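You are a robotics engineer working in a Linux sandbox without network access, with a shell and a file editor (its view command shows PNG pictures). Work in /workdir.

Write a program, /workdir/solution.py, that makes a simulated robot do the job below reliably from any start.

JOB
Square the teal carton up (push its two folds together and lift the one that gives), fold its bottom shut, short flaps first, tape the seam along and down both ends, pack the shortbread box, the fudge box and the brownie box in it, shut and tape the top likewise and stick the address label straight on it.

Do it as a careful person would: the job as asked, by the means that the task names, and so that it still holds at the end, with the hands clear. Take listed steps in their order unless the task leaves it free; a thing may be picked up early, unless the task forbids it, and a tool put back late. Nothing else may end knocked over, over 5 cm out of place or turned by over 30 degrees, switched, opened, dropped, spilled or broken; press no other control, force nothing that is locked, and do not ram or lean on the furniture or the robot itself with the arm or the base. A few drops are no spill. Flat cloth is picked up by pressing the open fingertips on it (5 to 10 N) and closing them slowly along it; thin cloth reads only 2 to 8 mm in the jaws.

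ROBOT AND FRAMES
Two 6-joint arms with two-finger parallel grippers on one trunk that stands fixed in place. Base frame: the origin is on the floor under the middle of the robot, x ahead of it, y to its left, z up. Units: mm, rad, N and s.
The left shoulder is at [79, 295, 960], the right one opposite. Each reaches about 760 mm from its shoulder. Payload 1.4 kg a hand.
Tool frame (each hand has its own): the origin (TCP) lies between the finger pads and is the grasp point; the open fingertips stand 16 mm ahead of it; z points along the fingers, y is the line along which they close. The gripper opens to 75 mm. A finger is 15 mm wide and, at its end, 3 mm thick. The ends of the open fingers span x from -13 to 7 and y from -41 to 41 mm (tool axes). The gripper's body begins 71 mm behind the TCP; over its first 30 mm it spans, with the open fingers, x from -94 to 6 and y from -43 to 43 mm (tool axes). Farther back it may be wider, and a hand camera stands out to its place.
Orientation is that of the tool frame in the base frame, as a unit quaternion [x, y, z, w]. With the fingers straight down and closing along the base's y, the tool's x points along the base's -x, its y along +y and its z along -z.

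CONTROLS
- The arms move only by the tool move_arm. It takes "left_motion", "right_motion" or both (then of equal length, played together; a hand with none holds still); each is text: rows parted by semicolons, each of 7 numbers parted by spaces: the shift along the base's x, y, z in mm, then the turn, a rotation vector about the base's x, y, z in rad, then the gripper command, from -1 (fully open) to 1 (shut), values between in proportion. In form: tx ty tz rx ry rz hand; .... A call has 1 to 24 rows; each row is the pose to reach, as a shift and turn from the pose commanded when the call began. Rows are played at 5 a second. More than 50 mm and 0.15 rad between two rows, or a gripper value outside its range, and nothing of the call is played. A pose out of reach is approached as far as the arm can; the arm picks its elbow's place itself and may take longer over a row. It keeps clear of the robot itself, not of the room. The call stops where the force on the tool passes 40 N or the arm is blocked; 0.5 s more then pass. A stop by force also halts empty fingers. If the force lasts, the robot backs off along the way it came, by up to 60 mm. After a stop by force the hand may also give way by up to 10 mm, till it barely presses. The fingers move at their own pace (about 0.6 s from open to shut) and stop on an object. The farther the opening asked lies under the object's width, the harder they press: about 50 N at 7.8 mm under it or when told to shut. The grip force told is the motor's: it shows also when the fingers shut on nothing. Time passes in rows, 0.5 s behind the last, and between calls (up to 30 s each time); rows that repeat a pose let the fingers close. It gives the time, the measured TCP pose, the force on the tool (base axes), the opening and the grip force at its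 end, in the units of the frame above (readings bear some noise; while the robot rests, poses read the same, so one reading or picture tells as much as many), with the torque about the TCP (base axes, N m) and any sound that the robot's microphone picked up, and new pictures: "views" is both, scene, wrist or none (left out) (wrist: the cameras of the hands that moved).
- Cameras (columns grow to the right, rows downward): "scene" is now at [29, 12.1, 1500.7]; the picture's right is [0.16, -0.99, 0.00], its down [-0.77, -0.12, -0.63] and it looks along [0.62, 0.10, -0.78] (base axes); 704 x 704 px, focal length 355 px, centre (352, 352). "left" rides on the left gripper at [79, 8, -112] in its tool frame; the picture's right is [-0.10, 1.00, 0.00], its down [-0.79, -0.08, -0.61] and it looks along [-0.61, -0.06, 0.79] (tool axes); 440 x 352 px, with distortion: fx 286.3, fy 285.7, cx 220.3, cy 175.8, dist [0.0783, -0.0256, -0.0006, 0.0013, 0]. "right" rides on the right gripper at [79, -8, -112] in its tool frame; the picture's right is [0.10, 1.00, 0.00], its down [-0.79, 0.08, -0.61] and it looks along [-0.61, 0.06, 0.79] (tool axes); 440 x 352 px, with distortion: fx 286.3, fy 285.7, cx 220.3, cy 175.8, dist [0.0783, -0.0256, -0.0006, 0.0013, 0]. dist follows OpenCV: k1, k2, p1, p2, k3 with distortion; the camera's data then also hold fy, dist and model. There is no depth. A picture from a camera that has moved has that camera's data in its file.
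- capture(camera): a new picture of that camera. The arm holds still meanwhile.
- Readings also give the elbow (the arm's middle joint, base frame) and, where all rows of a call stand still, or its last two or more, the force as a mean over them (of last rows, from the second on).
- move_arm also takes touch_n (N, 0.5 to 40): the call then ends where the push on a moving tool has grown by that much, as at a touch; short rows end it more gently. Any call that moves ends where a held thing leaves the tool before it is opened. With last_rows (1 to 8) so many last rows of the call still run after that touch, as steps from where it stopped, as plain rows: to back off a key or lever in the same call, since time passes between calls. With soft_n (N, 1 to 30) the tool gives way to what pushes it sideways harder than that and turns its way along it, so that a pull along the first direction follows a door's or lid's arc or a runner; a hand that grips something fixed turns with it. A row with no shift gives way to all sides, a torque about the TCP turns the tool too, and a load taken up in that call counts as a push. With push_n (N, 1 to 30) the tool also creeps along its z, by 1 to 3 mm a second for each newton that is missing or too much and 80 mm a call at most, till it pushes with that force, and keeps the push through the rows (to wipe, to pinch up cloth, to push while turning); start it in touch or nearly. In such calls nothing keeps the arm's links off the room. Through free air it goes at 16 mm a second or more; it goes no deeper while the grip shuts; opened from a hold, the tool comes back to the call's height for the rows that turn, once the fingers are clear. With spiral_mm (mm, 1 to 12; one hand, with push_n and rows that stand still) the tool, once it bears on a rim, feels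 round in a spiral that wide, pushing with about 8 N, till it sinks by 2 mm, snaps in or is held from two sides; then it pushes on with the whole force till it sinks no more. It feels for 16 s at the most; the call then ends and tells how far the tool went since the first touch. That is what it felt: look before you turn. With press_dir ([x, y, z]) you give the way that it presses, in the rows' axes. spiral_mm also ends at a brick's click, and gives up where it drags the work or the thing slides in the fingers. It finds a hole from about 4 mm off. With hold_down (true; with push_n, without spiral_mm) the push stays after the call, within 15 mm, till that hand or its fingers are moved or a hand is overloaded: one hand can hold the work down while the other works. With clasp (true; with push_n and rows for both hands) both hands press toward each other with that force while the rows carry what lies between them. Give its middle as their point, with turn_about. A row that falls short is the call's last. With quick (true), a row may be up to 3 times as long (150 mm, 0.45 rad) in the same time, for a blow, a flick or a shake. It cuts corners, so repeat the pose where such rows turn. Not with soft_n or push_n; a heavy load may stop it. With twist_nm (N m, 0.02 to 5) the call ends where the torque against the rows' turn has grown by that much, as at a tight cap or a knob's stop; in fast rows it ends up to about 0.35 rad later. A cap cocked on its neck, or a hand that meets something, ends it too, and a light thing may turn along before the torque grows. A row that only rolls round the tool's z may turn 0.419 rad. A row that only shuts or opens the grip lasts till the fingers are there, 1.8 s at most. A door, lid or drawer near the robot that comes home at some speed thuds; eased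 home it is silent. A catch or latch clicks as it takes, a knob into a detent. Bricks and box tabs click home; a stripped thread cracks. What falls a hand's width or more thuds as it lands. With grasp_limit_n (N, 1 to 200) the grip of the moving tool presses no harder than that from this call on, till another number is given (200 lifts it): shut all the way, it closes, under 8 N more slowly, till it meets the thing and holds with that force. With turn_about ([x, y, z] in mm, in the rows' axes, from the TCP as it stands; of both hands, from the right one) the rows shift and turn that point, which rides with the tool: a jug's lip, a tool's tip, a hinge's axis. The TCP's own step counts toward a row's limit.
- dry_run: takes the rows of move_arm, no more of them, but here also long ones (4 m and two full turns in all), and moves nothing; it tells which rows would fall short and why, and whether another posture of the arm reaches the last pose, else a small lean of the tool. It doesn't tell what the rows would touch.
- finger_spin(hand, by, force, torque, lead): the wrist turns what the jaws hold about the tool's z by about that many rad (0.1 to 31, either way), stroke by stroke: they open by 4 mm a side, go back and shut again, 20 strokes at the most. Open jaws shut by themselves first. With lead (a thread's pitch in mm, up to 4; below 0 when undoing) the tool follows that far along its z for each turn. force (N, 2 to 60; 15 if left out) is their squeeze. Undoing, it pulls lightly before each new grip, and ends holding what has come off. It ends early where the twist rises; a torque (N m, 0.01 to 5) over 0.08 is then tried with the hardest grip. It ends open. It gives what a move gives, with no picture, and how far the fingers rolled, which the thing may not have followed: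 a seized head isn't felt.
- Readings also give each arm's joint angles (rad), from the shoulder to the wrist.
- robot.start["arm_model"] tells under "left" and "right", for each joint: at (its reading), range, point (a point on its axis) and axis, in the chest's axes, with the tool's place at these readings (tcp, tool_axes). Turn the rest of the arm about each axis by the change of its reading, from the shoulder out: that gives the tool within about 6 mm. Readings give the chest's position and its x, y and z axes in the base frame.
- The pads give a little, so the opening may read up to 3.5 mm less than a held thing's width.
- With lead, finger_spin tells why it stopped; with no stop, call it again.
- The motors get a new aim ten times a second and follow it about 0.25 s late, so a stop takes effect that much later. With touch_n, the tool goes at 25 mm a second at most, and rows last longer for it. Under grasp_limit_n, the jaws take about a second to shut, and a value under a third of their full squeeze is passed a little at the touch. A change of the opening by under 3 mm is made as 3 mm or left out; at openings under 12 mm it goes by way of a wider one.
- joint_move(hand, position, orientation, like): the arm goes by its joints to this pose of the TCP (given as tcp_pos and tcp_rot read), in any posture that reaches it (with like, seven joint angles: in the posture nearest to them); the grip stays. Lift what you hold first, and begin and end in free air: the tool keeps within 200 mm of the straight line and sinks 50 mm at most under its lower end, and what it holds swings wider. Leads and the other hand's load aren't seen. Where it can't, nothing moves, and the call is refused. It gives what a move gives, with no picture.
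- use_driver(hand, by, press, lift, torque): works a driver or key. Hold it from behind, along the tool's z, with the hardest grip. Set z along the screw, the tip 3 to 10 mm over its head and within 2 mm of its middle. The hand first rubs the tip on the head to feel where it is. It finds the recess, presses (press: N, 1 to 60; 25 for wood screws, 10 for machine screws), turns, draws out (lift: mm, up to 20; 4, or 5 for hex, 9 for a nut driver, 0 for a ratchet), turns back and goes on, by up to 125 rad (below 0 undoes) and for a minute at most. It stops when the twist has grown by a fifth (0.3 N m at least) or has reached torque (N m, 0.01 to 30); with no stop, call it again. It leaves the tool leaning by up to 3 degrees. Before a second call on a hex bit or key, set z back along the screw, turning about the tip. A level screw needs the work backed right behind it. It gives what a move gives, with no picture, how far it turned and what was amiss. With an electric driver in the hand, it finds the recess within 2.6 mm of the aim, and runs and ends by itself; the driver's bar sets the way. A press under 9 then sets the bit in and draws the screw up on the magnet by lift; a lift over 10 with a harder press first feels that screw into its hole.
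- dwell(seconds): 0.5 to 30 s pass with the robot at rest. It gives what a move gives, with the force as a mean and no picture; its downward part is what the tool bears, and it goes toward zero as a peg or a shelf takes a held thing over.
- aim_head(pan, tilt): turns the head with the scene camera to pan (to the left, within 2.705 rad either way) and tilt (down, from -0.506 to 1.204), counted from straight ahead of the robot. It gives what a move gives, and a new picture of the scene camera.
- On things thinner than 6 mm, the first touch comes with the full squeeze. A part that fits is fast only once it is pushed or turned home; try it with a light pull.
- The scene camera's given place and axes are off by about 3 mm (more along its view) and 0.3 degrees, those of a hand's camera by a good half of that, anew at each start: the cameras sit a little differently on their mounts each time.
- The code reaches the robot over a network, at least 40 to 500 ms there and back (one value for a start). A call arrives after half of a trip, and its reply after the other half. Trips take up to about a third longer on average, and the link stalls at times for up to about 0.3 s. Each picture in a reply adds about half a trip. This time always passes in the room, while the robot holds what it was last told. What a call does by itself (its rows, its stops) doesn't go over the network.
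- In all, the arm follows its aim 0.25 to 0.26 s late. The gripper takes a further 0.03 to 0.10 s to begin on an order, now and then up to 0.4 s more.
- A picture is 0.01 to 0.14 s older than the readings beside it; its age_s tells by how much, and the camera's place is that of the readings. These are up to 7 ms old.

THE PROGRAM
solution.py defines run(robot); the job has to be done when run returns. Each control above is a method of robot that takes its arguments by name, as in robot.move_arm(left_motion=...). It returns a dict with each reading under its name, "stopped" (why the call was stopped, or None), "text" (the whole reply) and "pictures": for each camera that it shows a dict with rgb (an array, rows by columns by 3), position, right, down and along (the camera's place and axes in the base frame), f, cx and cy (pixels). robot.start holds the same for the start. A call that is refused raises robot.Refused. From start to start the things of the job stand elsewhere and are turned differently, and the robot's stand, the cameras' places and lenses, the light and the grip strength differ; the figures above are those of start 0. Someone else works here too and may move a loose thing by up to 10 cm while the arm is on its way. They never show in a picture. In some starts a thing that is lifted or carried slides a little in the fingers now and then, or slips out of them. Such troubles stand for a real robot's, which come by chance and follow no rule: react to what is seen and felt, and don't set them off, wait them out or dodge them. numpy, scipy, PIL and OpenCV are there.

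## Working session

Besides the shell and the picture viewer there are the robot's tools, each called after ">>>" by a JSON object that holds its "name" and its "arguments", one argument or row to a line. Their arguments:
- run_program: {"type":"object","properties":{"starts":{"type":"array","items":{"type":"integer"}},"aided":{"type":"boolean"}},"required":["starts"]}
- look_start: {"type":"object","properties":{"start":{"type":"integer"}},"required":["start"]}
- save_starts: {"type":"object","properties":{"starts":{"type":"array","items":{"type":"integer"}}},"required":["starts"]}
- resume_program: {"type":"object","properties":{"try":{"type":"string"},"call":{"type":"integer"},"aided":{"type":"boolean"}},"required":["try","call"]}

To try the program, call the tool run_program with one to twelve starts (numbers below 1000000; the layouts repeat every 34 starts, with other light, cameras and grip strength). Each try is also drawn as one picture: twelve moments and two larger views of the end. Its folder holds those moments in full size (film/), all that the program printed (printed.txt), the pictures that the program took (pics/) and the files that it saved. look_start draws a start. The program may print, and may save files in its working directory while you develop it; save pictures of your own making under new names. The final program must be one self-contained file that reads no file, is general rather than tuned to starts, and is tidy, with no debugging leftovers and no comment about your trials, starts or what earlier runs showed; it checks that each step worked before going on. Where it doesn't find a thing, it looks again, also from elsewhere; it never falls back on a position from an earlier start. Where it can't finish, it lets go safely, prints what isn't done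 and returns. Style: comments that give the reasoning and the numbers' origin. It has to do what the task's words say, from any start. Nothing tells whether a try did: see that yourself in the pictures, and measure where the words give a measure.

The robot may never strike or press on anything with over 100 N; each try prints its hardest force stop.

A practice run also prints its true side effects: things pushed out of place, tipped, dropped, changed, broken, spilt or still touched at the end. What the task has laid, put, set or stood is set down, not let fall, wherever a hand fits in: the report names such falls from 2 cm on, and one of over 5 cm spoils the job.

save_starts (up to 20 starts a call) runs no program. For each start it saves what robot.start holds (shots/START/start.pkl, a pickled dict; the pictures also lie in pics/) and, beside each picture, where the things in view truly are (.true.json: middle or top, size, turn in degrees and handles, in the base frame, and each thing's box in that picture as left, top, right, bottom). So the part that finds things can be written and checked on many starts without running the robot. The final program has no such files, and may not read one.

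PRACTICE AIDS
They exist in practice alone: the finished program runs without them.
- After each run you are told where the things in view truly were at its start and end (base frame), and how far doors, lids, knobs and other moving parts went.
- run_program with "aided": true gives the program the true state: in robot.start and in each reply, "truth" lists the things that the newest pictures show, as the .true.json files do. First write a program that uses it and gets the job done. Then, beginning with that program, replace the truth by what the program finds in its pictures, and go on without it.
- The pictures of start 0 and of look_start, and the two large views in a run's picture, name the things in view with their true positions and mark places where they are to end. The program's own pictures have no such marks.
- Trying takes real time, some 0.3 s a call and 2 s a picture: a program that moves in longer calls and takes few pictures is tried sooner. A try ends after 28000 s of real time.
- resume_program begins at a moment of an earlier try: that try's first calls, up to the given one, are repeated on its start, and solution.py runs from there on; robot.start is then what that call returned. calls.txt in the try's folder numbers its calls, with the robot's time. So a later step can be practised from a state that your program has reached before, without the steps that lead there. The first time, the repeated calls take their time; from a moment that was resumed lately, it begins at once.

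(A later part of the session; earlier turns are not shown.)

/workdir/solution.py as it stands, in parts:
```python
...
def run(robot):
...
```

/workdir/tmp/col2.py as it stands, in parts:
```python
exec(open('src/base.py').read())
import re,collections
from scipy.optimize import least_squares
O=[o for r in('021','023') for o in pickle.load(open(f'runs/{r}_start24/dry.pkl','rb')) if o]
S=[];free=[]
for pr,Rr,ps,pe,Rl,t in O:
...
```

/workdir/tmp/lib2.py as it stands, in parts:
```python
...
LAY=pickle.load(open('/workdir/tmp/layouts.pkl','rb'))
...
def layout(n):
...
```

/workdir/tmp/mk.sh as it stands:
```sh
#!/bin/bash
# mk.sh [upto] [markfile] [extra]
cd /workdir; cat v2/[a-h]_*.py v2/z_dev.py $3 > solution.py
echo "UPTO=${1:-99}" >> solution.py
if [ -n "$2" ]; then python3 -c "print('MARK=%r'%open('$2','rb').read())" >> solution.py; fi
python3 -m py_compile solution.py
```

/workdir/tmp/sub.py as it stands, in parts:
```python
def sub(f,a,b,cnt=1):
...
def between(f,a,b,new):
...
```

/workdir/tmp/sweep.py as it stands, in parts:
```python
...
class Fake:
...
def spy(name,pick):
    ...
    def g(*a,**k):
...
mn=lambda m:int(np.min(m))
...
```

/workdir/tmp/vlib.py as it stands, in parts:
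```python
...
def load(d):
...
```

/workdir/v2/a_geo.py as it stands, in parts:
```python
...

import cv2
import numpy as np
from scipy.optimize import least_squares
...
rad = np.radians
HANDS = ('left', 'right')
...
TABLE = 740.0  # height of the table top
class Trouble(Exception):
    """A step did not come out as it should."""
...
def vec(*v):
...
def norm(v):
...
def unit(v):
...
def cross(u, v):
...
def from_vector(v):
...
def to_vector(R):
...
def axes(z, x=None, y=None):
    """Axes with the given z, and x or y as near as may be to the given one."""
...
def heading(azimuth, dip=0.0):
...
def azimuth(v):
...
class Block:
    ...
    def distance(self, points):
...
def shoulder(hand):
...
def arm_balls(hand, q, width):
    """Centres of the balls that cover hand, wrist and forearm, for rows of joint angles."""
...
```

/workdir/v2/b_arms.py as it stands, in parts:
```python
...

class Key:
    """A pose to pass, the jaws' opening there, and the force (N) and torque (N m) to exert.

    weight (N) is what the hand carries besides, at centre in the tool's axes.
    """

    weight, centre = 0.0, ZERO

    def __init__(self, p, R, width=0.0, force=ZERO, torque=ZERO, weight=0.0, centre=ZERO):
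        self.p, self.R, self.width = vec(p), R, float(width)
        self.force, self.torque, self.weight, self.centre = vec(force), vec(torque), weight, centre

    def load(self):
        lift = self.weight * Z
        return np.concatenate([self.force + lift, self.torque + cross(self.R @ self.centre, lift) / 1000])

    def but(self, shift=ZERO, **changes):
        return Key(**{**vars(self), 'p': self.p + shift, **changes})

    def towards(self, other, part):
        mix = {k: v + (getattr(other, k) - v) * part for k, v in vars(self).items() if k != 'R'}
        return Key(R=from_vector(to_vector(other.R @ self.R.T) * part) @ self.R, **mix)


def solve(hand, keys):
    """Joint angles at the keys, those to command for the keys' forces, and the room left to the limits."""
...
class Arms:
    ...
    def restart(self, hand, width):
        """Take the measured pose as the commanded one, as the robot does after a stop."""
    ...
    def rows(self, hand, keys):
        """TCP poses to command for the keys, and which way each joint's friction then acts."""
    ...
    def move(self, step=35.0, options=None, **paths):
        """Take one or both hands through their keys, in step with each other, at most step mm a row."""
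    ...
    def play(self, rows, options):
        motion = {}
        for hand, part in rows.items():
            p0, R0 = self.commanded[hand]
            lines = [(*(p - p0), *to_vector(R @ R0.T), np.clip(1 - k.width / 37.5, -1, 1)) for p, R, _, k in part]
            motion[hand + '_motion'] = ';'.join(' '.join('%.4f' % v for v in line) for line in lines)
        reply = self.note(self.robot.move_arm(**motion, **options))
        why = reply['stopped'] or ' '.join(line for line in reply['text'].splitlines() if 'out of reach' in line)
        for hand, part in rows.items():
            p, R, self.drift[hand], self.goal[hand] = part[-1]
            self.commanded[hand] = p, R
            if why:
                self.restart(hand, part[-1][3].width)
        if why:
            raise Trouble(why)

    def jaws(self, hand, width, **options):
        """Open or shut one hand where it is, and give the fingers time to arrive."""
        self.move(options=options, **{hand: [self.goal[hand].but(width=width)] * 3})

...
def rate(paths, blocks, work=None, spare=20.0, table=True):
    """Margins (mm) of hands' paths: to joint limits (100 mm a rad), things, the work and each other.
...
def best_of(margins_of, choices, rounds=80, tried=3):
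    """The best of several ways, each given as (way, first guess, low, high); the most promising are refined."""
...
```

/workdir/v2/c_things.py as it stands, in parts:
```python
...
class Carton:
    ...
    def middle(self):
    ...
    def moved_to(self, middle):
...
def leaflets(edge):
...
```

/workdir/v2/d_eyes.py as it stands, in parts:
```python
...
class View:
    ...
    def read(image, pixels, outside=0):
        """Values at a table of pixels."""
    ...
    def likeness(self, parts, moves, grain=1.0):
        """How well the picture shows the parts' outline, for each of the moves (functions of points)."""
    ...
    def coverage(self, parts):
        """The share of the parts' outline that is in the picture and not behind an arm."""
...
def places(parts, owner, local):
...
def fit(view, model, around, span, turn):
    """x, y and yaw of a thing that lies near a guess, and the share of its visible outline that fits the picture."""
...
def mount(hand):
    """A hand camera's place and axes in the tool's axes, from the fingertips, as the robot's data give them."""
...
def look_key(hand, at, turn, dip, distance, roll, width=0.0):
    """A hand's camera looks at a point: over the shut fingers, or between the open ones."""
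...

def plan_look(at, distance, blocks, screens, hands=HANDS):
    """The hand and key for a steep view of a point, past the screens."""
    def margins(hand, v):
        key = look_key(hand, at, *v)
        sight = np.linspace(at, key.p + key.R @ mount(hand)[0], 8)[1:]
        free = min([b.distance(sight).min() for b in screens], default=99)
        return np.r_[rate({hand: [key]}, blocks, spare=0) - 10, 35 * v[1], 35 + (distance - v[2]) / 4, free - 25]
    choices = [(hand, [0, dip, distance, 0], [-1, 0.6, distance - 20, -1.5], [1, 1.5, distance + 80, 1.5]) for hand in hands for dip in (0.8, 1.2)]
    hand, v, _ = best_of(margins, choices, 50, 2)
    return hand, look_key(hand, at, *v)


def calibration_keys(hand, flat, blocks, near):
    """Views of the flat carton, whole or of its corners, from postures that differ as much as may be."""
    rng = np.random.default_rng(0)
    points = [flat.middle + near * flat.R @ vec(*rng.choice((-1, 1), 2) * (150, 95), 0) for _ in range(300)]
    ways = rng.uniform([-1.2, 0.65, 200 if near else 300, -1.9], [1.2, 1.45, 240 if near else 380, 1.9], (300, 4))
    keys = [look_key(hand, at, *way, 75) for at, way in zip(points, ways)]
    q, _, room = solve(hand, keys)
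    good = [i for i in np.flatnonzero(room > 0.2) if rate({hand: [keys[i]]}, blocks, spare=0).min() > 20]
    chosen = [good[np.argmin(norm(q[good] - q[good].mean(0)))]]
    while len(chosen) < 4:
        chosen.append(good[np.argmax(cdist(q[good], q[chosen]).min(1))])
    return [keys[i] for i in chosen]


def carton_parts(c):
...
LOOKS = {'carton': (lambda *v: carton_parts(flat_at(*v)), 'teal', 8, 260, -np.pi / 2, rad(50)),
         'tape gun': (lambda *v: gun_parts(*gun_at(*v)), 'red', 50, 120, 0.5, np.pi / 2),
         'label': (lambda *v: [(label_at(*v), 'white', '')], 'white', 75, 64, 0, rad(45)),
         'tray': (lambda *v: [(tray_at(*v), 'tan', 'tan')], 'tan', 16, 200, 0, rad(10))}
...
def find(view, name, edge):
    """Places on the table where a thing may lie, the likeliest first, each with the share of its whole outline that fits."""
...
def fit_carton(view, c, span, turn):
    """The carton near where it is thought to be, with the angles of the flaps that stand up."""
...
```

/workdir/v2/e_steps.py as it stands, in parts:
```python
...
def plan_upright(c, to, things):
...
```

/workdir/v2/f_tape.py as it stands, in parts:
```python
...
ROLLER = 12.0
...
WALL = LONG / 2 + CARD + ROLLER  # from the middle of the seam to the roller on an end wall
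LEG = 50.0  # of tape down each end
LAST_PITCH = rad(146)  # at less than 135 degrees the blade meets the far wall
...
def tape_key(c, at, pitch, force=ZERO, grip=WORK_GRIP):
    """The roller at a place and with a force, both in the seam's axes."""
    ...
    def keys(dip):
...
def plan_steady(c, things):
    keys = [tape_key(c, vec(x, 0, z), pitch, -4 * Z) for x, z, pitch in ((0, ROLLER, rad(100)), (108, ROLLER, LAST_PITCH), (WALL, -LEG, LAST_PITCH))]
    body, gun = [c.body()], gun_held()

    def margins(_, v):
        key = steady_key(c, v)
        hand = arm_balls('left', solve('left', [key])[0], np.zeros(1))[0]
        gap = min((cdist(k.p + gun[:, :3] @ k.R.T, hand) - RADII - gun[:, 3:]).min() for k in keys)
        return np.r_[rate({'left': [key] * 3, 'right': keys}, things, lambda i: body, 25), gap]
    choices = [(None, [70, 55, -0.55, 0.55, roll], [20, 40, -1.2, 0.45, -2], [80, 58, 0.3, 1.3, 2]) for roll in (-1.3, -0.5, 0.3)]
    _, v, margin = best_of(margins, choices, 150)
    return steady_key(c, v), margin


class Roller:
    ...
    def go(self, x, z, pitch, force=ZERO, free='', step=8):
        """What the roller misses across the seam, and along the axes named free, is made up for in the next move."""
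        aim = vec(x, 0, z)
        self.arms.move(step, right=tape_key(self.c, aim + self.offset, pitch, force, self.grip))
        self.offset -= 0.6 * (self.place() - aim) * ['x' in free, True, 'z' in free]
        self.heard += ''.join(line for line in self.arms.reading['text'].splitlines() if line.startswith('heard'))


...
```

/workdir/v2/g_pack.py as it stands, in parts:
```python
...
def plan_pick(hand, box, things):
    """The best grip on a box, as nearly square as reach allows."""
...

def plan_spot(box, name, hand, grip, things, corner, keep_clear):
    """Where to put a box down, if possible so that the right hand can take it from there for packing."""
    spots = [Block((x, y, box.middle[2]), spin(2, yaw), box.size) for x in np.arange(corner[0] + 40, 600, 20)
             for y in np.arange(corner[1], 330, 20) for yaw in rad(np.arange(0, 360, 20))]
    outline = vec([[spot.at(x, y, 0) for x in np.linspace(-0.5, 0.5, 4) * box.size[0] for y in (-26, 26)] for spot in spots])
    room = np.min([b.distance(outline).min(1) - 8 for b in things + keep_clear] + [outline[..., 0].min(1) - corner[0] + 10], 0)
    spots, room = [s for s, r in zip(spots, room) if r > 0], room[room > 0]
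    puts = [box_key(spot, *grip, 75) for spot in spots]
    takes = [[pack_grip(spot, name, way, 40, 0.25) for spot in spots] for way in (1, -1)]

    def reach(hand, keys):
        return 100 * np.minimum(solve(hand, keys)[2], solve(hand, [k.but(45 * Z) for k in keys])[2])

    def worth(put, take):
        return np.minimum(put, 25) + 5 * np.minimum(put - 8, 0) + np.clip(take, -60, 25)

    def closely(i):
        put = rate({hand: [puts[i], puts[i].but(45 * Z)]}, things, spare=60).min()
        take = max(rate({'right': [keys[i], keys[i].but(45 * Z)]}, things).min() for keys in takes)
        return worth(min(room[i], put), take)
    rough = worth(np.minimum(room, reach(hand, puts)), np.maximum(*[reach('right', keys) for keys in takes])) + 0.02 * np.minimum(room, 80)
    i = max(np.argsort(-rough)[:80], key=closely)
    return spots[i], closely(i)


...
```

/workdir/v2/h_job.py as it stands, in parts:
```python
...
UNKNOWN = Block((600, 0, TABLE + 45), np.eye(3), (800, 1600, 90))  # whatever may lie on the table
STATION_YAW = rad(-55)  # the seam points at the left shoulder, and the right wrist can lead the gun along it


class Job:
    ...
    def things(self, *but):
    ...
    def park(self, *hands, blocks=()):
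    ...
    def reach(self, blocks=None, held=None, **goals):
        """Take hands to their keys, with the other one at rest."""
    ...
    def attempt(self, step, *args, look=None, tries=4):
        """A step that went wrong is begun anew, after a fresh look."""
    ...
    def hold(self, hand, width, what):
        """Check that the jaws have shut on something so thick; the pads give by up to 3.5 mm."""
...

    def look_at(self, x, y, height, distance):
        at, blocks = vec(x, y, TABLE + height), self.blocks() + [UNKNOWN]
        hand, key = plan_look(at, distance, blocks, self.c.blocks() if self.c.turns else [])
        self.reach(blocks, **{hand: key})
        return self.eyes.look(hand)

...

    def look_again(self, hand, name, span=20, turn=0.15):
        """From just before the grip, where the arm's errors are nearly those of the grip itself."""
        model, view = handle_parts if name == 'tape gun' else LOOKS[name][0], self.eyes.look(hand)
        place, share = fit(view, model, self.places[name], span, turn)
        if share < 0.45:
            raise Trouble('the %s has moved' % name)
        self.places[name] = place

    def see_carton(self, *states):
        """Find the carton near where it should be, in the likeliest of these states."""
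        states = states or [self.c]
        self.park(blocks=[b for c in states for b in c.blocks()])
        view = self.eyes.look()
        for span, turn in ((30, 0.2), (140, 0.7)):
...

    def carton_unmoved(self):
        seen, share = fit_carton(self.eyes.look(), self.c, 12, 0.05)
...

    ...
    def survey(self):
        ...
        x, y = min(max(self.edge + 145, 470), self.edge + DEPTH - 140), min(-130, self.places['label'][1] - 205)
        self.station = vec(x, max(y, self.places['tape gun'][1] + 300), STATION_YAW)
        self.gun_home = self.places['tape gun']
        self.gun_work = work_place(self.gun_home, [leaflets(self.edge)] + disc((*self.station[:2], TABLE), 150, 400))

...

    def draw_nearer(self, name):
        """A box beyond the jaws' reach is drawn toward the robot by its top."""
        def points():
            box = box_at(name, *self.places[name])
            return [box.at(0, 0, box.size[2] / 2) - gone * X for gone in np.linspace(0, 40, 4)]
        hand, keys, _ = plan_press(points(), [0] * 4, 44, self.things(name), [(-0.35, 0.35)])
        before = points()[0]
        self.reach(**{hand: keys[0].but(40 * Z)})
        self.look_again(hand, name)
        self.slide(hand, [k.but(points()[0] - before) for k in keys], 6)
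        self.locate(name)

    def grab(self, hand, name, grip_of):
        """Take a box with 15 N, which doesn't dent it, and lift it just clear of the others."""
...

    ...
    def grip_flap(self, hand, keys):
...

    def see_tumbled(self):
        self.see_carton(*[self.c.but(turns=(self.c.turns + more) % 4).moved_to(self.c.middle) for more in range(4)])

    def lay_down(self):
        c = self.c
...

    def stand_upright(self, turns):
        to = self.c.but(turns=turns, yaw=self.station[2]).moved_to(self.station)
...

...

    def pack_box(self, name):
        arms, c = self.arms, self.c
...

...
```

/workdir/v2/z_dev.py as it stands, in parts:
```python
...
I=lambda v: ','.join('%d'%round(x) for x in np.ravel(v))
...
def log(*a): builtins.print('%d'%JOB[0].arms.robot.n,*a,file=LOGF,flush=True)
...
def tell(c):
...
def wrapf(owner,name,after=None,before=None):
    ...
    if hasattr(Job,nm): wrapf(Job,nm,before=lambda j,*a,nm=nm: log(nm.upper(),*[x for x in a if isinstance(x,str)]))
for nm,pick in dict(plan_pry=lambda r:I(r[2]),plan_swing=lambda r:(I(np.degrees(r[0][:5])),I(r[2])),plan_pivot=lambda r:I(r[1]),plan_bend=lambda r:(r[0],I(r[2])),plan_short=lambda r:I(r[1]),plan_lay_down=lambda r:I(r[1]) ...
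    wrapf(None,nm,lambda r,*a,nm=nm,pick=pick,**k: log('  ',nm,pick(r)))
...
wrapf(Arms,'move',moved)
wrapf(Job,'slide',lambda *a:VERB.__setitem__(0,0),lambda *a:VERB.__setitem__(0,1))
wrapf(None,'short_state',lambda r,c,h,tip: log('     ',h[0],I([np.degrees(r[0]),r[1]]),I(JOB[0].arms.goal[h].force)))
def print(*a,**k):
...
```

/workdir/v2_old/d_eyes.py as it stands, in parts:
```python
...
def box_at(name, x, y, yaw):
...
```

>>> {"name": "run_program", "arguments": {
  "starts": [0],
  "aided": true
}}

```text
start 0: the program ran to its end; ended at 4 s after 4 calls; force stops 0; side effects: none; picture: runs/080_start0/film.png
truly, at the start (base frame, mm): teal carton middle [486.0, -29.0, 742.0], turned -80.0 degrees; shortbread box middle [407.0, 251.0, 759.0], turned 3.0 degrees; teal carton inside top [442.0, -37.0, 818.0], turned -80.0 degrees; fudge box middle [555.0, 188.0, 756.0], turned -115.0 degrees; brownie box middle [649.0, 81.0, 758.0], turned 11.0 degrees; address label middle [687.0, 233.0, 815.0], turned -115.0 degrees; teal carton front bottom flap middle [398.0, -45.0, 742.0], turned to 0.0 degrees (shut 90.0, open 0.0); teal carton left bottom flap middle [397.0, -15.0, 748.0], turned to 0.0 degrees (shut 90.0, open 0.0); peppermint stick middle [451.0, 408.0, 772.0], turned 0.0 degrees; swirl lollipop middle [498.0, 408.0, 779.0], turned -90.0 degrees; teal carton back bottom flap middle [425.0, -193.0, 751.0], turned to 0.0 degrees (shut 90.0, open 0.0); swirl lollipop middle [498.0, 468.0, 779.0], turned -90.0 degrees; teal carton left wall middle [480.0, 0.0, 748.0], turned to 2.0 degrees (shut 90.0, open 0.0); red-dotted tree biscuit middle [605.0, 342.0, 779.0], turned 0.0 degrees; teal carton back wall middle [512.0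, -177.0, 751.0], turned to 178.0 degrees (shut 90.0, open 0.0); biscuit holder middle [560.0, 408.0, 755.0], turned -90.0 degrees
truly, at the end (base frame, mm): teal carton middle [486.0, -29.0, 742.0], turned -80.0 degrees; shortbread box middle [407.0, 251.0, 759.0], turned 3.0 degrees; teal carton inside top [442.0, -37.0, 818.0], turned -80.0 degrees; fudge box middle [555.0, 188.0, 756.0], turned -115.0 degrees; brownie box middle [649.0, 81.0, 758.0], turned 11.0 degrees; address label middle [687.0, 233.0, 815.0], turned -115.0 degrees; peppermint stick middle [451.0, 408.0, 772.0], turned 0.0 degrees; swirl lollipop middle [498.0, 408.0, 779.0], turned -90.0 degrees; teal carton front bottom flap middle [398.0, -45.0, 742.0], turned to 0.0 degrees (shut 90.0, open 0.0); teal carton left bottom flap middle [397.0, -15.0, 748.0], turned to 0.0 degrees (shut 90.0, open 0.0); teal carton back bottom flap middle [425.0, -193.0, 751.0], turned to 0.0 degrees (shut 90.0, open 0.0); swirl lollipop middle [498.0, 468.0, 779.0], turned -90.0 degrees; teal carton left wall middle [480.0, 0.0, 748.0], turned to 2.0 degrees (shut 90.0, open 0.0); red-dotted tree biscuit middle [605.0, 342.0, 779.0], turned 0.0 degrees; biscuit holder middle [560.0, 408.0, 755.0], turned -90.0 degrees; teal carton back wall middle [512.0, -177.0, 751.0], turned to 178.0 degrees (shut 90.0, open 0.0)
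truly, parts that move: teal carton front bottom flap turns from 90 (shut) to 0 (open) degrees: 0 at the start, 0 to 0 on the way, 0 at the end; teal carton left bottom flap turns from 90 (shut) to 0 (open) degrees: 0 at the start, 0 to 0 on the way, 0 at the end; teal carton back bottom flap turns from 90 (shut) to 0 (open) degrees: 0 at the start, 0 to 0 on the way, 0 at the end; teal carton left wall turns from 90 (shut) to 0 (open) degrees: 2 at the start, 2 to 2 on the way, 2 at the end; teal carton back wall turns from 90 (shut) to 0 (open) degrees: 178 at the start, 178 to 178 on the way, 178 at the end; teal carton left top flap turns from 90 (shut) to 0 (open) degrees: 0 at the start, 0 to 0 on the way, 0 at the end
[329.4, 221.8, 955.9] [260.7, -79.7, 992.4]
[] [329.5, 222.0, 955.9] [260.2, -80.3, 1021.0]
['right hand out of reach, approached as far as the arm can: row 2 (row 2: joint 4 at its end (1 is at the shoulder); short by 18.0 mm and 0.0 rad)'] [329.5, 222.6, 962.4] [264.3, -15.9, 1021.2]
[] [329.6, 222.5, 962.4] [264.4, -15.7, 1021.3]
[] [329.6, 222.3, 962.5] [262.1, -96.1, 1019.2]
```

```bash
cd /workdir; cat tmp/sub.py; head -30 v2/a_geo.py; cat > tmp/e1.py <<'E'
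exec(open('tmp/sub.py').read())
sub('v2/a_geo.py','import cv2\n','import re\n\nimport cv2\n')
between('v2/b_arms.py',"        why = reply['stopped'] or","    def jaws(",'''        short = re.findall(r'(\\w+) hand out of reach.*?row (\\d+).*?short by ([\\d.]+) mm and ([\\d.]+) rad', reply['text'])
        for hand, part in rows.items():
            part = [self.commanded[hand]] + part[:min([int(row) for _, row, *_ in short], default=24)]
            (p0, R0, *_), (p, R, self.drift[hand], self.goal[hand]) = part[-2:]
            # A row that falls short is the call's last, and stays commanded as far as it got.
            turn = to_vector(R0 @ R.T)
            back = min(1, sum((float(mm) + 300 * float(angle)) / (norm(p0 - p) + 300 * norm(turn) + 0.1) for h, _, mm, angle in short if h == hand))
            self.commanded[hand] = p + back * (p0 - p), from_vector(back * turn) @ R
            if reply['stopped']:
                self.restart(hand, self.goal[hand].width)
        if reply['stopped']:
            raise Trouble(reply['stopped'])
        if short:
            raise Short(next(line for line in reply['text'].splitlines() if 'out of reach' in line))

''')
sub('v2/b_arms.py','class Key:','''class Short(Trouble):
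    """A row was not played to its end."""


class Key:''')
between('v2/d_eyes.py','def plan_look(','def calibration_keys(','''def plan_look(at, distance, blocks, screens, avoid):
    """The hand and key for a steep view of a point, past the screens, and from elsewhere than the places to avoid."""
    def margins(hand, v):
        key = look_key(hand, at, *v)
        eye = key.p + key.R @ mount(hand)[0]
        free = min([b.distance(np.linspace(at, eye, 8)[1:]).min() for b in screens], default=99)
        anew = min([norm(unit(eye - at) - unit(other - at)) for other in avoid], default=1)
        return np.r_[rate({hand: [key]}, blocks, spare=0) - 10, 35 * v[1], 35 + (distance - v[2]) / 4, free - 25, 10 + 40 * anew]
    firsts = [(0, 0.8), (0, 1.2)] + [(-0.8, 0.9), (0.8, 0.9)] * bool(avoid)
    choices = [(hand, [*first, distance, 0], [-1.2, 0.6, distance - 20, -1.5], [1.2, 1.5, distance + 80, 1.5]) for hand in HANDS for first in firsts]
    hand, v, _ = best_of(margins, choices, 50, 2)
    return hand, look_key(hand, at, *v)


''')
between('v2/h_job.py','    def look_at(','    def look_again(','''    def look_at(self, x, y, height, distance, avoid=(), blocks=()):
        at, blocks = vec(x, y, TABLE + height), self.blocks() + [UNKNOWN, *blocks]
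        hand, key = plan_look(at, distance, blocks, self.c.blocks() if self.c.turns and height < 100 else [], avoid)
        self.reach(blocks, **{hand: key})
        return self.eyes.look(hand)

    def locate(self, name):
        """The scene camera suggests where a thing lies, and a hand's camera confirms it; else that one searches the table.

        Glare may wash a thing out or fake one, so a doubtful sight counts only if one from elsewhere agrees.
        """
        model, _, height, size, _, turn = LOOKS[name]
        last = [(self.places.pop(name), 0.5)] if name in self.places else []
        self.park(blocks=[UNKNOWN])
        guesses, sights = find(self.eyes.look(), name, self.edge)[:3] + last, []
        sweep = [(self.edge + x, y) for y in (150, -100, -350, -550) for x in (100, 280)]
        while len(sights) < 16 and (guesses or sweep):
            guesses = [g for g in guesses if sum(norm((place - g[0])[:2]) < 30 for place, *_ in sights) < (3 if g[1] > 0.4 else 1)]
            guesses.sort(key=lambda g: g[1])
            if guesses and (guesses[-1][1] > 0.35 or len(sweep) in (0, 8) and not sights):
                guess = guesses.pop()[0]
                earlier = [sight for sight in sights if norm((sight[0] - guess)[:2]) < 30]
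                view = self.look_at(*guess[:2], height, 200 + 1.2 * size, [eye for *_, eye in earlier])
                place, share = fit(view, model, guess, 30, turn if name in BOXES else 0.3)
                share *= view.coverage(model(*place))
                agreeing = [(good, other) for other, good, _ in earlier if min(good, share) > 0.4 and norm((other - place)[:2]) < 8]
                if share > 0.7 or agreeing:
                    self.places[name] = max(agreeing + [(share, place)], key=lambda sight: sight[0])[1]
                    return
                sights.append((place if share > 0.4 else guess, share, view.eye))
                guesses += [(place, share)] * bool(share > 0.4)
            elif sweep:
                view = self.look_at(*sweep.pop(0), height, 330)
            else:
                break
            guesses += find(view, name, self.edge)[:1]
        raise Trouble('the %s was not found' % name)

''')
sub('v2/h_job.py',"STATION_YAW = rad(-55)  # the seam points at the left shoulder, and the right wrist can lead the gun along it\n","")
sub('v2/h_job.py',"""        self.station = vec(x, max(y, self.places['tape gun'][1] + 300), STATION_YAW)
""","""        y = max(y, self.places['tape gun'][1] + 300)
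        # With the seam pointing just past the left shoulder, the right wrist passes between the body and the left arm.
        self.station = vec(x, y, azimuth(vec(x, y, 0) - shoulder('left') - 60 * Y))
""")
between('v2/h_job.py','    def draw_nearer(','    def grab(','''    def draw_nearer(self, name):
        """A box beyond the jaws' reach is raked toward the robot."""
        hand, v, _ = plan_rake(box_at(name, *self.places[name]), self.things(name))
        self.reach(**{hand: rake_keys(box_at(name, *self.places[name]), *v)[0]})
        self.look_again(hand, name)
        self.arms.move(6, **{hand: rake_keys(box_at(name, *self.places[name]), *v)[1:]})
        self.places[name] -= 40 * X
        self.locate(name)

''')
sub('v2/g_pack.py','def plan_spot(','''def rake_keys(box, dip):
    """The open fingertips reach just over a box's far edge; their slanting backs then wedge it along."""
    ahead = box.R[:, 1] * np.sign(box.R[0, 1])
    R = axes(heading(azimuth(ahead), dip), y=cross(Z, ahead))
    edge = box.middle + box.size[1] / 2 * ahead + box.size[2] / 2 * Z - 7 * R[:, 0]
    way = (-20, 45, 0), (5, 8, 0), (5, -8, 1), (-10, -12, 1.5), (-42, -12, 1.5), (-30, 5, 0), (-30, 45, 0)
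    return [Key(edge + x * ahead + z * Z, R, 40, -force * R[:, 0] * -1) for x, z, force in way]


def plan_rake(box, things):
    def margins(hand, v):
        return np.r_[rate({hand: rake_keys(box, *v)[:5:2]}, things, spare=25), 30 * v[0]]
    return best_of(margins, [(hand, [0.8], [0.6], [1.2]) for hand in HANDS], 20)


def plan_spot(''')
sub('v2/g_pack.py','-force * R[:, 0] * -1','force * R[:, 0]')
between('v2/h_job.py','    def see_tumbled(','    def lay_down(','''    def see_tumbled(self, *states):
        """Lying and standing, the carton has nearly the same outline; a second view from elsewhere tells them apart."""
        self.park(blocks=[b for c in states for b in c.blocks()])
        view = self.eyes.look()
        states = [fit_carton(view, c, 90, 0.5)[0] for c in states]
        side = self.look_at(*states[0].middle[:2], 110, 380, [view.eye], [b for c in states for b in c.blocks()])
        self.c = max(states, key=lambda c: side.likeness(carton_parts(c), lambda points: points[None], 3)[0])
        self.see_carton()

''')
between('v2/h_job.py','    def stand_upright(','    def pack_box(','''    def stand_upright(self):
        to = self.c.but(turns=3, yaw=self.station[2]).moved_to(self.station)
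        hand, keys, *_ = plan_upright(self.c, to, self.things())
        self.grip_flap(hand, keys)
        self.arms.move(15, **{hand: keys[3:10]})
        self.c = to
        self.hold(hand, CARD, 'flap')
        self.arms.move(6, **{hand: keys[10]})
        self.arms.move(15, **{hand: keys[11:12] * 2 + keys[12:]})

    def turn_over(self):
        for turns, tumble in ((1, self.lay_down), (2, self.stand_upright)):
            def look():
                self.see_tumbled(*[self.c.but(turns=now).moved_to(self.c.middle) for now in (turns, turns + 1)])

            def quarter_turn():
                if self.c.turns == turns:
                    tumble()
                    look()
                if self.c.turns == turns:
                    raise Trouble('the carton did not turn over')
            self.attempt(quarter_turn, look=look)

''')
between('v2/h_job.py','    def see_carton(','    def carton_unmoved(','''    def see_carton(self, c=None):
        """Find the carton near where it should be."""
        c = c or self.c
        self.park(blocks=c.blocks())
        view = self.eyes.look()
        for span, turn in ((30, 0.2), (140, 0.7)):
            self.c, share = fit_carton(view, c, span, turn)
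            if share > 0.6:
                return
        if share < 0.4:
            self.c = c
            raise Trouble('the carton does not look as it should')

''')
sub('v2/f_tape.py',"((0, ROLLER, rad(100)), (108, ROLLER, LAST_PITCH), (WALL, -LEG, LAST_PITCH))","((0, ROLLER, rad(118)), (WALL + 10, 18, LAST_PITCH), (WALL, -LEG, LAST_PITCH))")
sub('v2/f_tape.py',"""        self.arms.move(step, right=tape_key(self.c, aim + self.offset, pitch, force, self.grip))
""","""        key = tape_key(self.c, aim + self.offset, pitch, force, self.grip)
        try:
            self.arms.move(step, right=key)
        except Short:
            # The robot keeps its arms apart by their commanded poses, and that of the left arm rises as it presses less.
            self.arms.move(step, left=self.arms.goal['left'].but(force=self.arms.goal['left'].force / 2))
            self.arms.move(step, right=key)
""")
sub('v2/z_dev.py',"plan_steady=lambda r:I(r[1]),","plan_steady=lambda r:I(r[1]),plan_rake=lambda r:(r[0],r[1],I(r[2])),")
sub('v2/z_dev.py',"wrapf(Job,'slide',","wrapf(Job,'see_tumbled',lambda r,j,*a: log('tumbled',tell(j.c)))\nwrapf(Job,'draw_nearer',")
E
python3 tmp/e1.py; tmp/mk.sh; cat tmp/sweep.py
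```

```text
def sub(f,a,b,cnt=1):
    f='/workdir/v2/'+f; s=open(f).read(); assert a in s,(f,a); open(f,'w').write(s.replace(a,b,cnt))
def between(f,a,b,new):
    "replace from the start of a up to (not including) b"
    f='/workdir/v2/'+f; s=open(f).read(); i=s.index(a); j=s.index(b,i+1) if b else len(s); open(f,'w').write(s[:i]+new+s[j:])
"""Make up, pack, tape and label the teal carton with two arms.

Units are mm, rad, N and s in the robot's base frame. A hand's pose is the
point midway between its fingertips together with its tool axes.
"""
import time

import cv2
import numpy as np
from scipy.optimize import least_squares
from scipy.spatial.distance import cdist
from scipy.spatial.transform import Rotation

X, Y, Z = np.eye(3)
ZERO = np.zeros(3)
rad = np.radians
HANDS = ('left', 'right')
SIDE = {'left': 1, 'right': -1}
TABLE = 740.0  # height of the table top


class Trouble(Exception):
    """A step did not come out as it should."""


# ---------------------------------------------------------------- geometry

def vec(*v):
    return np.array(v if len(v) > 1 else v[0], float)

"""planning-only run of the Job on the layouts: perfect arms, believed = true"""
import sys,traceback
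exec(open('/workdir/tmp/lib2.py').read())
class Fake:
    def __init__(s,n):
        s.start=pickle.load(open(f'/workdir/shots/{n}/start.pkl','rb')); s.t=0
        s.P={h:(vec(s.start[h+'_tcp_pos']),Rotation.from_quat(s.start[h+'_tcp_rot']).as_matrix(),-1) for h in SIDE}
    def rep(s):
        r={'stopped':None,'text':'heard snap'}
        for h,(p,R,g) in s.P.items():
            q,_=inverse(h,p+16*R[:,2],R); k=SIDE[h]
            if s.arms and s.arms.pending.get(h) is not None: q=s.arms.pending[h]
            r.update({h+'_tcp_pos':p,h+'_tcp_rot':Rotation.from_matrix(R).as_quat(),h+'_grip_width':37.5*(1-g),h+'_joint angles':[-k*q[0],q[1],0,q[2],q[3],k*q[4]+np.pi/2,-k*q[5]]})
        return r
    arms=None
    def move_arm(s,**kw):
        for h in SIDE:
            if h+'_motion' in kw:
                rows=kw[h+'_motion'].split(';'); v=vec([float(x) for x in rows[-1].split()]); p,R,g=s.P[h]; s.P[h]=(p+v[:3],from_vector(v[3:6])@R,v[6])
        s.t+=0.8+len(rows)/5
        return s.rep()
    def __getattr__(s,k): return lambda **kw:s.rep()
_play=Arms.play
def play(s,rows,o): s.pending={**getattr(s,'pending',{}),**{h:solve(h,[r[-1][3]])[0][0] for h,r in rows.items()}}; s.robot.arms=s; _play(s,rows,o)
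Arms.play=play
LOG=[]
def spy(name,pick):
    f=globals()[name]
    def g(*a,**k):
        r=f(*a,**k); m=pick(r,a)
        if m is not None: LOG.append((name[5:9],m))
        return r
    globals()[name]=g
mn=lambda m:int(np.min(m))
spy('plan_pry',lambda r,a:mn(r[2])); spy('plan_swing',lambda r,a:mn(r[2])); spy('plan_bend',lambda r,a:mn(r[2])); spy('plan_short',lambda r,a:mn(r[1])); spy('plan_lay_down',lambda r,a:mn(r[1])); spy('plan_upright',lambda r,a:r[0][0]+str(mn(r[2]))+' '+I(r[3]*(1,57))); spy('plan_steady',lambda r,a:mn(r[1]))
spy('plan_pack',lambda r,a:mn(r[2])); spy('plan_press',lambda r,a:mn(r[2])); spy('plan_label',lambda r,a:mn(r[2])); spy('plan_pivot',lambda r,a:mn(r[1]))
spy('plan_relay',lambda r,a:r and '%s%s>%s:%d'%(a[1][0],r[1][0].upper(),I(r[4].middle[:2]),r[0]))
class Dry(Job):
    def setup(s,n):
        C,B=layout(n); T=LAY[n]; s.edge=T['swirl lollipop']['centre'][0]-158; s.c=C; yn=T['swirl lollipop']['centre'][1]-463; yn=yn-60*(yn%50!=45)
        s.true={k:vec(*B[k].middle[:2],azimuth(B[k].R[:,0])) for k in BOXES}; t=T['address label']; s.true['label']=vec(*t['centre'][:2],rad(t['yaw']+90))
        rng=np.random.default_rng(n); s.true['tape gun']=vec(s.edge+220,min(yn-373+rng.uniform(-15,15),C.y-365),rad(5+rng.uniform(-12,12))); s.places['tray']=vec(s.edge+220,yn+463,0); s.yn=yn
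    def find_flat(s): travel(s.arms,[UNKNOWN],**REST)
    def calibrate(s,v,blocks,near):
        for h in HANDS:
            for k in calibration_keys(h,s.c,blocks,near) if FULL else []: s.reach(blocks,**{h:k})
    def locate(s,name):
        p=s.places.pop(name,None); p=s.true[name] if p is None else p
        s.park(blocks=[UNKNOWN])
        if FULL: s.look_at(*p[:2],LOOKS[name][2],200+1.2*LOOKS[name][3])
        s.places[name]=p
    def draw_nearer(s,name): Job.draw_nearer(s,name); s.places[name]=s.places[name]-(38,0,0)
    def look_again(s,*a): pass
    def carton_unmoved(s): pass
    def hold(s,*a): pass
    def see_grip(s): pass
    def see_carton(s,*st):
        st=st or [s.c]; s.park(blocks=[b for c in st for b in c.blocks()]); s.c=st[0]
    def pry_flap(s):
        keys=plan_pry(s.c,s.things())[0]; s.reach(**{h:k[0] for h,k in keys.items()}); s.arms.move(**{h:k[1:] for h,k in keys.items()}); s.c=with_flap(s.c,RAISED); s.see_carton()
    def attempt(s,step,*a,**k): return step(*a)
Eyes.look=lambda s,c='scene':None
find=lambda *a:[]; fit_carton=lambda v,c,*a:(c,1)
args=sys.argv[1:]; FULL='full' in args; upto=int(([a[2:] for a in args if a.startswith('to')]+[99])[0])
for n in [int(a) for a in args if a.isdigit()]:
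    LOG.clear(); job=Dry(Fake(n)); job.setup(n); t=time.time(); end='ok'
    try:
        for i,(name,step) in enumerate(job.steps()[:upto]): step(); LOG.append(('|',''))
    except Trouble as e: end='FAIL %s %s'%(e,[(f.name,f.lineno) for f in traceback.extract_tb(e.__traceback__)][1:-1])
    print(n,'e%d y%d'%(job.edge,job.yn),I(job.station[:2]),' '.join('%s%s'%(a if a!='rela' else '',b) for a,b in LOG if a=='|' or not isinstance(b,int) or b<12 or a=='pres'),end,'%ds/%ds'%(job.arms.robot.t,time.time()-t),flush=True)Traceback (most recent call last):
  File "/workdir/tmp/e1.py", line 2, in <module>
    sub('v2/a_geo.py','import cv2\n','import re\n\nimport cv2\n')
    ~~~^^^^^^^^^^^^^^^^^^^^^^^^^^^^^^^^^^^^^^^^^^^^^^^^^^^^^^^^^^
  File "<string>", line 2, in sub
FileNotFoundError: [Errno 2] No such file or directory: '/workdir/v2/v2/a_geo.py'
```

```bash
cd /workdir; ls -la tmp/e1.py; grep -c "class Short\|def plan_rake\|import re" v2/a_geo.py v2/b_arms.py v2/g_pack.py; sed -i "s#('v2/#('#" tmp/e1.py; sed -i "s#'import cv2\\\\n','import re\\\\n\\\\nimport cv2\\\\n'#'import time\\\\n','import re\\\\n'#" tmp/e1.py; head -3 tmp/e1.py | cut -c1-150; grep -n "time\." v2/[a-h]_*.py v2/z_dev.py | head
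```

```text
-rw-r--r-- 1 agent agent 9826 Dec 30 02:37 tmp/e1.py
v2/a_geo.py:0
v2/b_arms.py:0
v2/g_pack.py:0
exec(open('tmp/sub.py').read())
sub('a_geo.py','import time\n','import re\n')
between('b_arms.py',"        why = reply['stopped'] or","    def jaws(",'''        short = re.findall(r'(\\w+) hand out of reach.*?row (\\d+).*?short 
```

```bash
cd /workdir; python3 tmp/e1.py && tmp/mk.sh && python3 - <<'E'
s=open('/workdir/tmp/sweep.py').read()
s=s.replace("    def draw_nearer(s,name): Job.draw_nearer(s,name); s.places[name]=s.places[name]-(38,0,0)\n","    def see_tumbled(s,*st):\n        s.park(blocks=[b for c in st for b in c.blocks()]); s.look_at(*st[0].middle[:2],110,380,[vec(29,12,1500)],[b for c in st for b in c.blocks()]); s.c=st[1]; s.see_carton()\n")
s=s.replace("spy('plan_pack',","spy('plan_rake',lambda r,a:'%d,%d'%(mn(r[2]),57*r[1][0])); spy('plan_pack',")
open('/workdir/tmp/sweep.py','w').write(s)
E
(OMP_NUM_THREADS=1 python3 tmp/sweep.py 8 11 31 > tmp/o1 2>&1 & OMP_NUM_THREADS=1 python3 tmp/sweep.py 13 24 1 > tmp/o2 2>&1; wait); cut -c1-330 tmp/o1 tmp/o2
```

```text
Traceback (most recent call last):
  File "/workdir/tmp/sweep.py", line 69, in <module>
    for i,(name,step) in enumerate(job.steps()[:upto]): step(); LOG.append(('|',''))
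                                                        ~~~~^^
  File "<string>", line 2304, in turn_over
  File "/workdir/tmp/sweep.py", line 62, in attempt
    def attempt(s,step,*a,**k): return step(*a)
                                       ~~~~^^^^
  File "<string>", line 2300, in quarter_turn
  File "<string>", line 2285, in stand_upright
  File "/workdir/tmp/sweep.py", line 30, in g
    r=f(*a,**k); m=pick(r,a)
                   ~~~~^^^^^
  File "/workdir/tmp/sweep.py", line 35, in <lambda>
    spy('plan_pry',lambda r,a:mn(r[2])); spy('plan_swing',lambda r,a:mn(r[2])); spy('plan_bend',lambda r,a:mn(r[2])); spy('plan_short',lambda r,a:mn(r[1])); spy('plan_lay_down',lambda r,a:mn(r[1])); spy('plan_upright',lambda r,a:r[0][0]+str(mn(r[2]))+' '+I(r[3]*(1,57))); spy('plan_steady',lambda r,a:mn(r[1]))
                                                                                                                                                                                                                                                                 ~~~~^~~~~~~
ValueError: operands could not be broadcast together with shapes (3,) (2,) 
Traceback (most recent call last):
  File "/workdir/tmp/sweep.py", line 69, in <module>
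    for i,(name,step) in enumerate(job.steps()[:upto]): step(); LOG.append(('|',''))
                                                        ~~~~^^
  File "<string>", line 2304, in turn_over
  File "/workdir/tmp/sweep.py", line 62, in attempt
    def attempt(s,step,*a,**k): return step(*a)
                                       ~~~~^^^^
  File "<string>", line 2300, in quarter_turn
  File "<string>", line 2285, in stand_upright
  File "/workdir/tmp/sweep.py", line 30, in g
    r=f(*a,**k); m=pick(r,a)
                   ~~~~^^^^^
  File "/workdir/tmp/sweep.py", line 35, in <lambda>
    spy('plan_pry',lambda r,a:mn(r[2])); spy('plan_swing',lambda r,a:mn(r[2])); spy('plan_bend',lambda r,a:mn(r[2])); spy('plan_short',lambda r,a:mn(r[1])); spy('plan_lay_down',lambda r,a:mn(r[1])); spy('plan_upright',lambda r,a:r[0][0]+str(mn(r[2]))+' '+I(r[3]*(1,57))); spy('plan_steady',lambda r,a:mn(r[1]))
                                                                                                                                                                                                                                                                 ~~~~^~~~~~~
ValueError: operands could not be broadcast together with shapes (3,) (2,) 
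```

```bash
cd /workdir; sed -i 's/I(r\[3\]\*(1,57))/I(r[3]*(1,57,100))/' tmp/sweep.py; (OMP_NUM_THREADS=1 python3 tmp/sweep.py 8 11 31 > tmp/o1 2>&1 & OMP_NUM_THREADS=1 python3 tmp/sweep.py 13 24 1 > tmp/o2 2>&1; wait); cut -c1-330 tmp/o1 tmp/o2
```

```text
8 e340 y-155 485,-130 | pres39 fR>380,-493:40 rake6,34 bR>480,127:-6 | pry11 | | | upril16 61,-66,19 | pack0 sR>380,-363:48 pack3 fR>400,-343:68 pack-15 bL>400,97:90 | | | | labe11 pres24 | ok 1011s/58s
11 e190 y-55 450,-130 | bR>250,-399:33 pres39 | | | stea5 | upril14 57,-72,22 | pack-127 sR>290,1:80 | bend5 | stea5 | | pres26 | ok 906s/56s
31 e290 y-205 470,-149 | pres39 fR>330,-505:76 bR>490,75:36 | pry8 | | | upril16 58,-71,20 | pack-42 sR>430,-370:90 pack-9 bL>350,90:57 | shor4 | | | labe-6 pres23 | ok 981s/52s
13 e190 y-205 450,-160 | fR>270,10:78 rake6,34 bR>250,-530:57 pres39 | pry9 swin-3 | | stea8 | upril15 61,-74,24 | | bend5 | stea8 | | pres24 | ok 943s/51s
24 e290 y-55 470,-130 | bR>450,127:16 | | | | upril16 59,-70,20 | pack-24 sR>330,-333:78 pack-222 fL>350,67:83 pack-10 bL>370,107:90 | shor2 | | | pres24 | ok 955s/52s
1 e290 y-155 470,-130 | sL>330,132:19 pres39 rake2,34 bR>330,-488:40 | | | | upril16 59,-70,20 | pack-23 sR>330,-338:78 pack5 | shor2 | | | labe11 pres24 | ok 950s/51s
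```

```bash
cd /workdir; cat > tmp/t3.py <<'E'
exec(open('/workdir/tmp/lib2.py').read())
for x,y,e in ((710,-128,340),(660,-125,290),(560,-170,190),(710,-20,340)):
  box=box_at('brownie box',x,y,np.pi/2)
  for dip in (34,40,46,52,60):
    K=rake_keys(box,rad(dip))
    q=solve('right',K)[0]; B=arm_balls('right',q,np.full(len(K),40.)); d=leaflets(e).distance(B)-RADII
    print(x,y,dip,I(rate({'right':K[:5:2]},[leaflets(e)],spare=25)),'leaflet',I(d.min(1)),'behind',BEHIND[d[2].argmin()])
E
OMP_NUM_THREADS=1 python3 tmp/t3.py; grep -n "leaflet\|instruction\|card " runs/079_start8/printed.txt | head -3; python3 - <<'E'
import pickle
L=pickle.load(open('/workdir/tmp/layouts.pkl','rb'))
print(sorted({k for T in L.values() for k in T} if isinstance(L,dict) else {k for T in L for k in T}))
E
```

```text
710 -128 34 17,7,27,104 leaflet 50,13,7,19,48,44,60 behind -0.0
710 -128 40 -16,12,43,105 leaflet 49,18,12,17,47,42,58 behind -0.0
710 -128 46 -53,29,59,105 leaflet 57,36,29,29,45,41,58 behind -0.0
710 -128 52 -93,48,64,107 leaflet 75,55,48,48,51,57,77 behind -0.0
710 -128 60 -149,74,63,109 leaflet 101,81,74,74,78,84,102 behind -0.0
660 -125 34 86,7,27,105 leaflet 50,13,7,19,48,44,60 behind -0.0
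660 -125 40 62,5,43,105 leaflet 49,11,5,17,47,42,58 behind -0.0
660 -125 46 25,4,59,106 leaflet 47,10,4,16,45,41,57 behind -0.0
660 -125 52 -15,8,65,107 leaflet 46,15,8,14,44,39,55 behind -0.0
660 -125 60 -71,34,67,109 leaflet 64,42,34,34,42,45,66 behind -0.0
560 -170 34 92,7,27,107 leaflet 50,13,7,19,48,44,60 behind -0.0
560 -170 40 102,5,43,107 leaflet 49,11,5,17,47,42,58 behind -0.0
560 -170 46 113,4,59,107 leaflet 47,10,4,16,45,41,57 behind -0.0
560 -170 52 117,2,65,108 leaflet 46,8,2,14,44,39,55 behind -0.0
560 -170 60 93,0,67,108 leaflet 44,7,0,13,42,38,53 behind -0.0
710 -20 34 -52,31,27,105 leaflet 58,37,31,32,48,44,60 behind -0.0
710 -20 40 -84,45,43,106 leaflet 72,51,45,46,52,57,75 behind -0.0
710 -20 46 -120,60,58,107 leaflet 88,66,60,61,68,72,90 behind -0.0
710 -20 52 -158,77,61,108 leaflet 104,83,77,78,84,89,106 behind -0.0
710 -20 60 -211,102,60,109 leaflet 127,107,102,103,109,112,129 behind -0.0
['address label', 'biscuit holder', 'brownie box', 'fudge box', 'gingerbread roof', 'green-dotted tree biscuit', 'grooved board', 'label feeder', 'peppermint stick', 'red tape gun', 'red-dotted tree biscuit', 'shortbread box', 'swirl lollipop', 'teal carton', 'teal carton back bottom flap', 'teal carton back top flap', 'teal carton back wall', 'teal carton front bottom flap', 'teal carton front top flap', 'teal carton inside', 'teal carton left bottom flap', 'teal carton left top flap', 'teal carton left wall', 'teal carton right bottom flap']
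```

```bash
cd /workdir; cat > tmp/t3.py <<'E'
exec(open('/workdir/tmp/lib2.py').read())
for n in range(34):
    C,B=layout(n); b=B['brownie box']; e=LAY[n]['swirl lollipop']['centre'][0]-158
    if b.middle[0]>630:
        p=max(plan_pick(h,b,[leaflets(e)])[2].min() for h in HANDS); h,v,m=plan_rake(b,[leaflets(e)])
        print(n,e,I(b.middle[:2]),I([np.degrees(azimuth(b.R[:,0]))]),'pick %d'%p,'rake',h,I(np.degrees(v)),I(m))
E
OMP_NUM_THREADS=1 python3 tmp/t3.py
```

```text
0 340.0 649,81 11 pick 33 rake left 34 -25,75,28,112,18
1 290.0 663,-52 94 pick -4 rake right 34 45,2,28,105,18
5 340.0 689,-85 -82 pick -46 rake right 34 31,23,28,104,18
6 290.0 660,-120 -90 pick -1 rake right 35 82,6,30,105,18
7 290.0 660,-170 -90 pick -1 rake right 35 94,6,30,105,18
8 340.0 710,-120 -90 pick -39 rake right 34 11,6,28,104,18
12 340.0 703,-229 -94 pick -20 rake right 37 49,11,34,104,19
15 340.0 705,-151 -94 pick -11 rake right 34 30,10,28,104,18
19 290.0 660,-20 -90 pick -1 rake right 34 19,6,28,106,18
23 340.0 699,-109 -78 pick -61 rake right 34 31,13,28,103,18
24 290.0 641,-105 -86 pick 15 rake right 45 54,20,56,106,23
27 290.0 660,-120 -90 pick -1 rake right 35 82,6,30,105,18
30 340.0 702,16 -84 pick -32 rake left 34 -56,38,28,105,18
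31 290.0 650,-241 85 pick 8 rake right 40 99,13,43,105,21
32 290.0 645,-66 -83 pick 11 rake right 41 49,16,46,105,21
```

```bash
cd /workdir; cat > tmp/e2.py <<'E'
exec(open('tmp/sub.py').read())
between('g_pack.py','def rake_keys(','def plan_spot(','''def rake_keys(box, turn, dip):
    """The fingertips reach just over a box's far edge; their slanting backs then wedge it along."""
    ahead = box.R[:, 1] * np.sign(box.R[0, 1])
    z = heading(azimuth(ahead) + turn, dip)
    R = axes(z, y=cross(Z, z))
    edge = box.middle + box.size[1] / 2 * ahead + box.size[2] / 2 * Z - 7 * R[:, 0]
    way = (-20, 45, 0), (5, 8, 0), (5, -8, 1), (-10, -12, 1.5), (-45, -12, 1.5), (-30, 5, 0), (-30, 45, 0)
    return [Key(edge + x * ahead + z * Z, R, max(0, 30 - 60 * abs(turn)), force * R[:, 0]) for x, z, force in way]


def plan_rake(box, things):
    def margins(hand, v):
        return np.r_[rate({hand: rake_keys(box, *v)[:5:2]}, things, spare=25) + (0, 15, 0, 0), 30 * v[1], 30 - 30 * abs(v[0])]
    return best_of(margins, [(hand, [-0.3 * SIDE[hand], 0.6], [-0.6, 0.5], [0.6, 1.2]) for hand in HANDS], 60)


''')
E
python3 tmp/e2.py; OMP_NUM_THREADS=1 python3 tmp/t3.py; tmp/mk.sh
```

```text
0 340.0 649,81 11 pick 33 rake left 19,39 34,97,42,109,21,20
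1 290.0 663,-52 94 pick -4 rake right -1,37 30,17,35,105,19,30
5 340.0 689,-85 -82 pick -46 rake right 1,35 30,39,29,104,18,30
6 290.0 660,-120 -90 pick -1 rake right 0,42 45,19,49,106,22,30
7 290.0 660,-170 -90 pick -1 rake right -1,45 49,18,57,106,24,30
8 340.0 710,-120 -90 pick -39 rake right 7,33 26,20,24,103,17,27
12 340.0 703,-229 -94 pick -20 rake right 2,38 41,26,39,104,20,29
15 340.0 705,-151 -94 pick -11 rake right 3,35 33,26,29,104,18,28
19 290.0 660,-20 -90 pick -1 rake right 6,34 32,20,28,105,18,27
23 340.0 699,-109 -78 pick -61 rake right -2,34 30,30,28,103,18,29
24 290.0 641,-105 -86 pick 15 rake right 0,47 43,35,61,106,24,30
27 290.0 660,-120 -90 pick -1 rake right 0,42 45,19,49,106,22,30
30 340.0 702,16 -84 pick -32 rake left -26,29 8,30,13,102,15,16
31 290.0 650,-241 85 pick 8 rake right 1,50 54,26,64,106,26,30
32 290.0 645,-66 -83 pick 11 rake right 0,42 41,32,49,105,22,30
```

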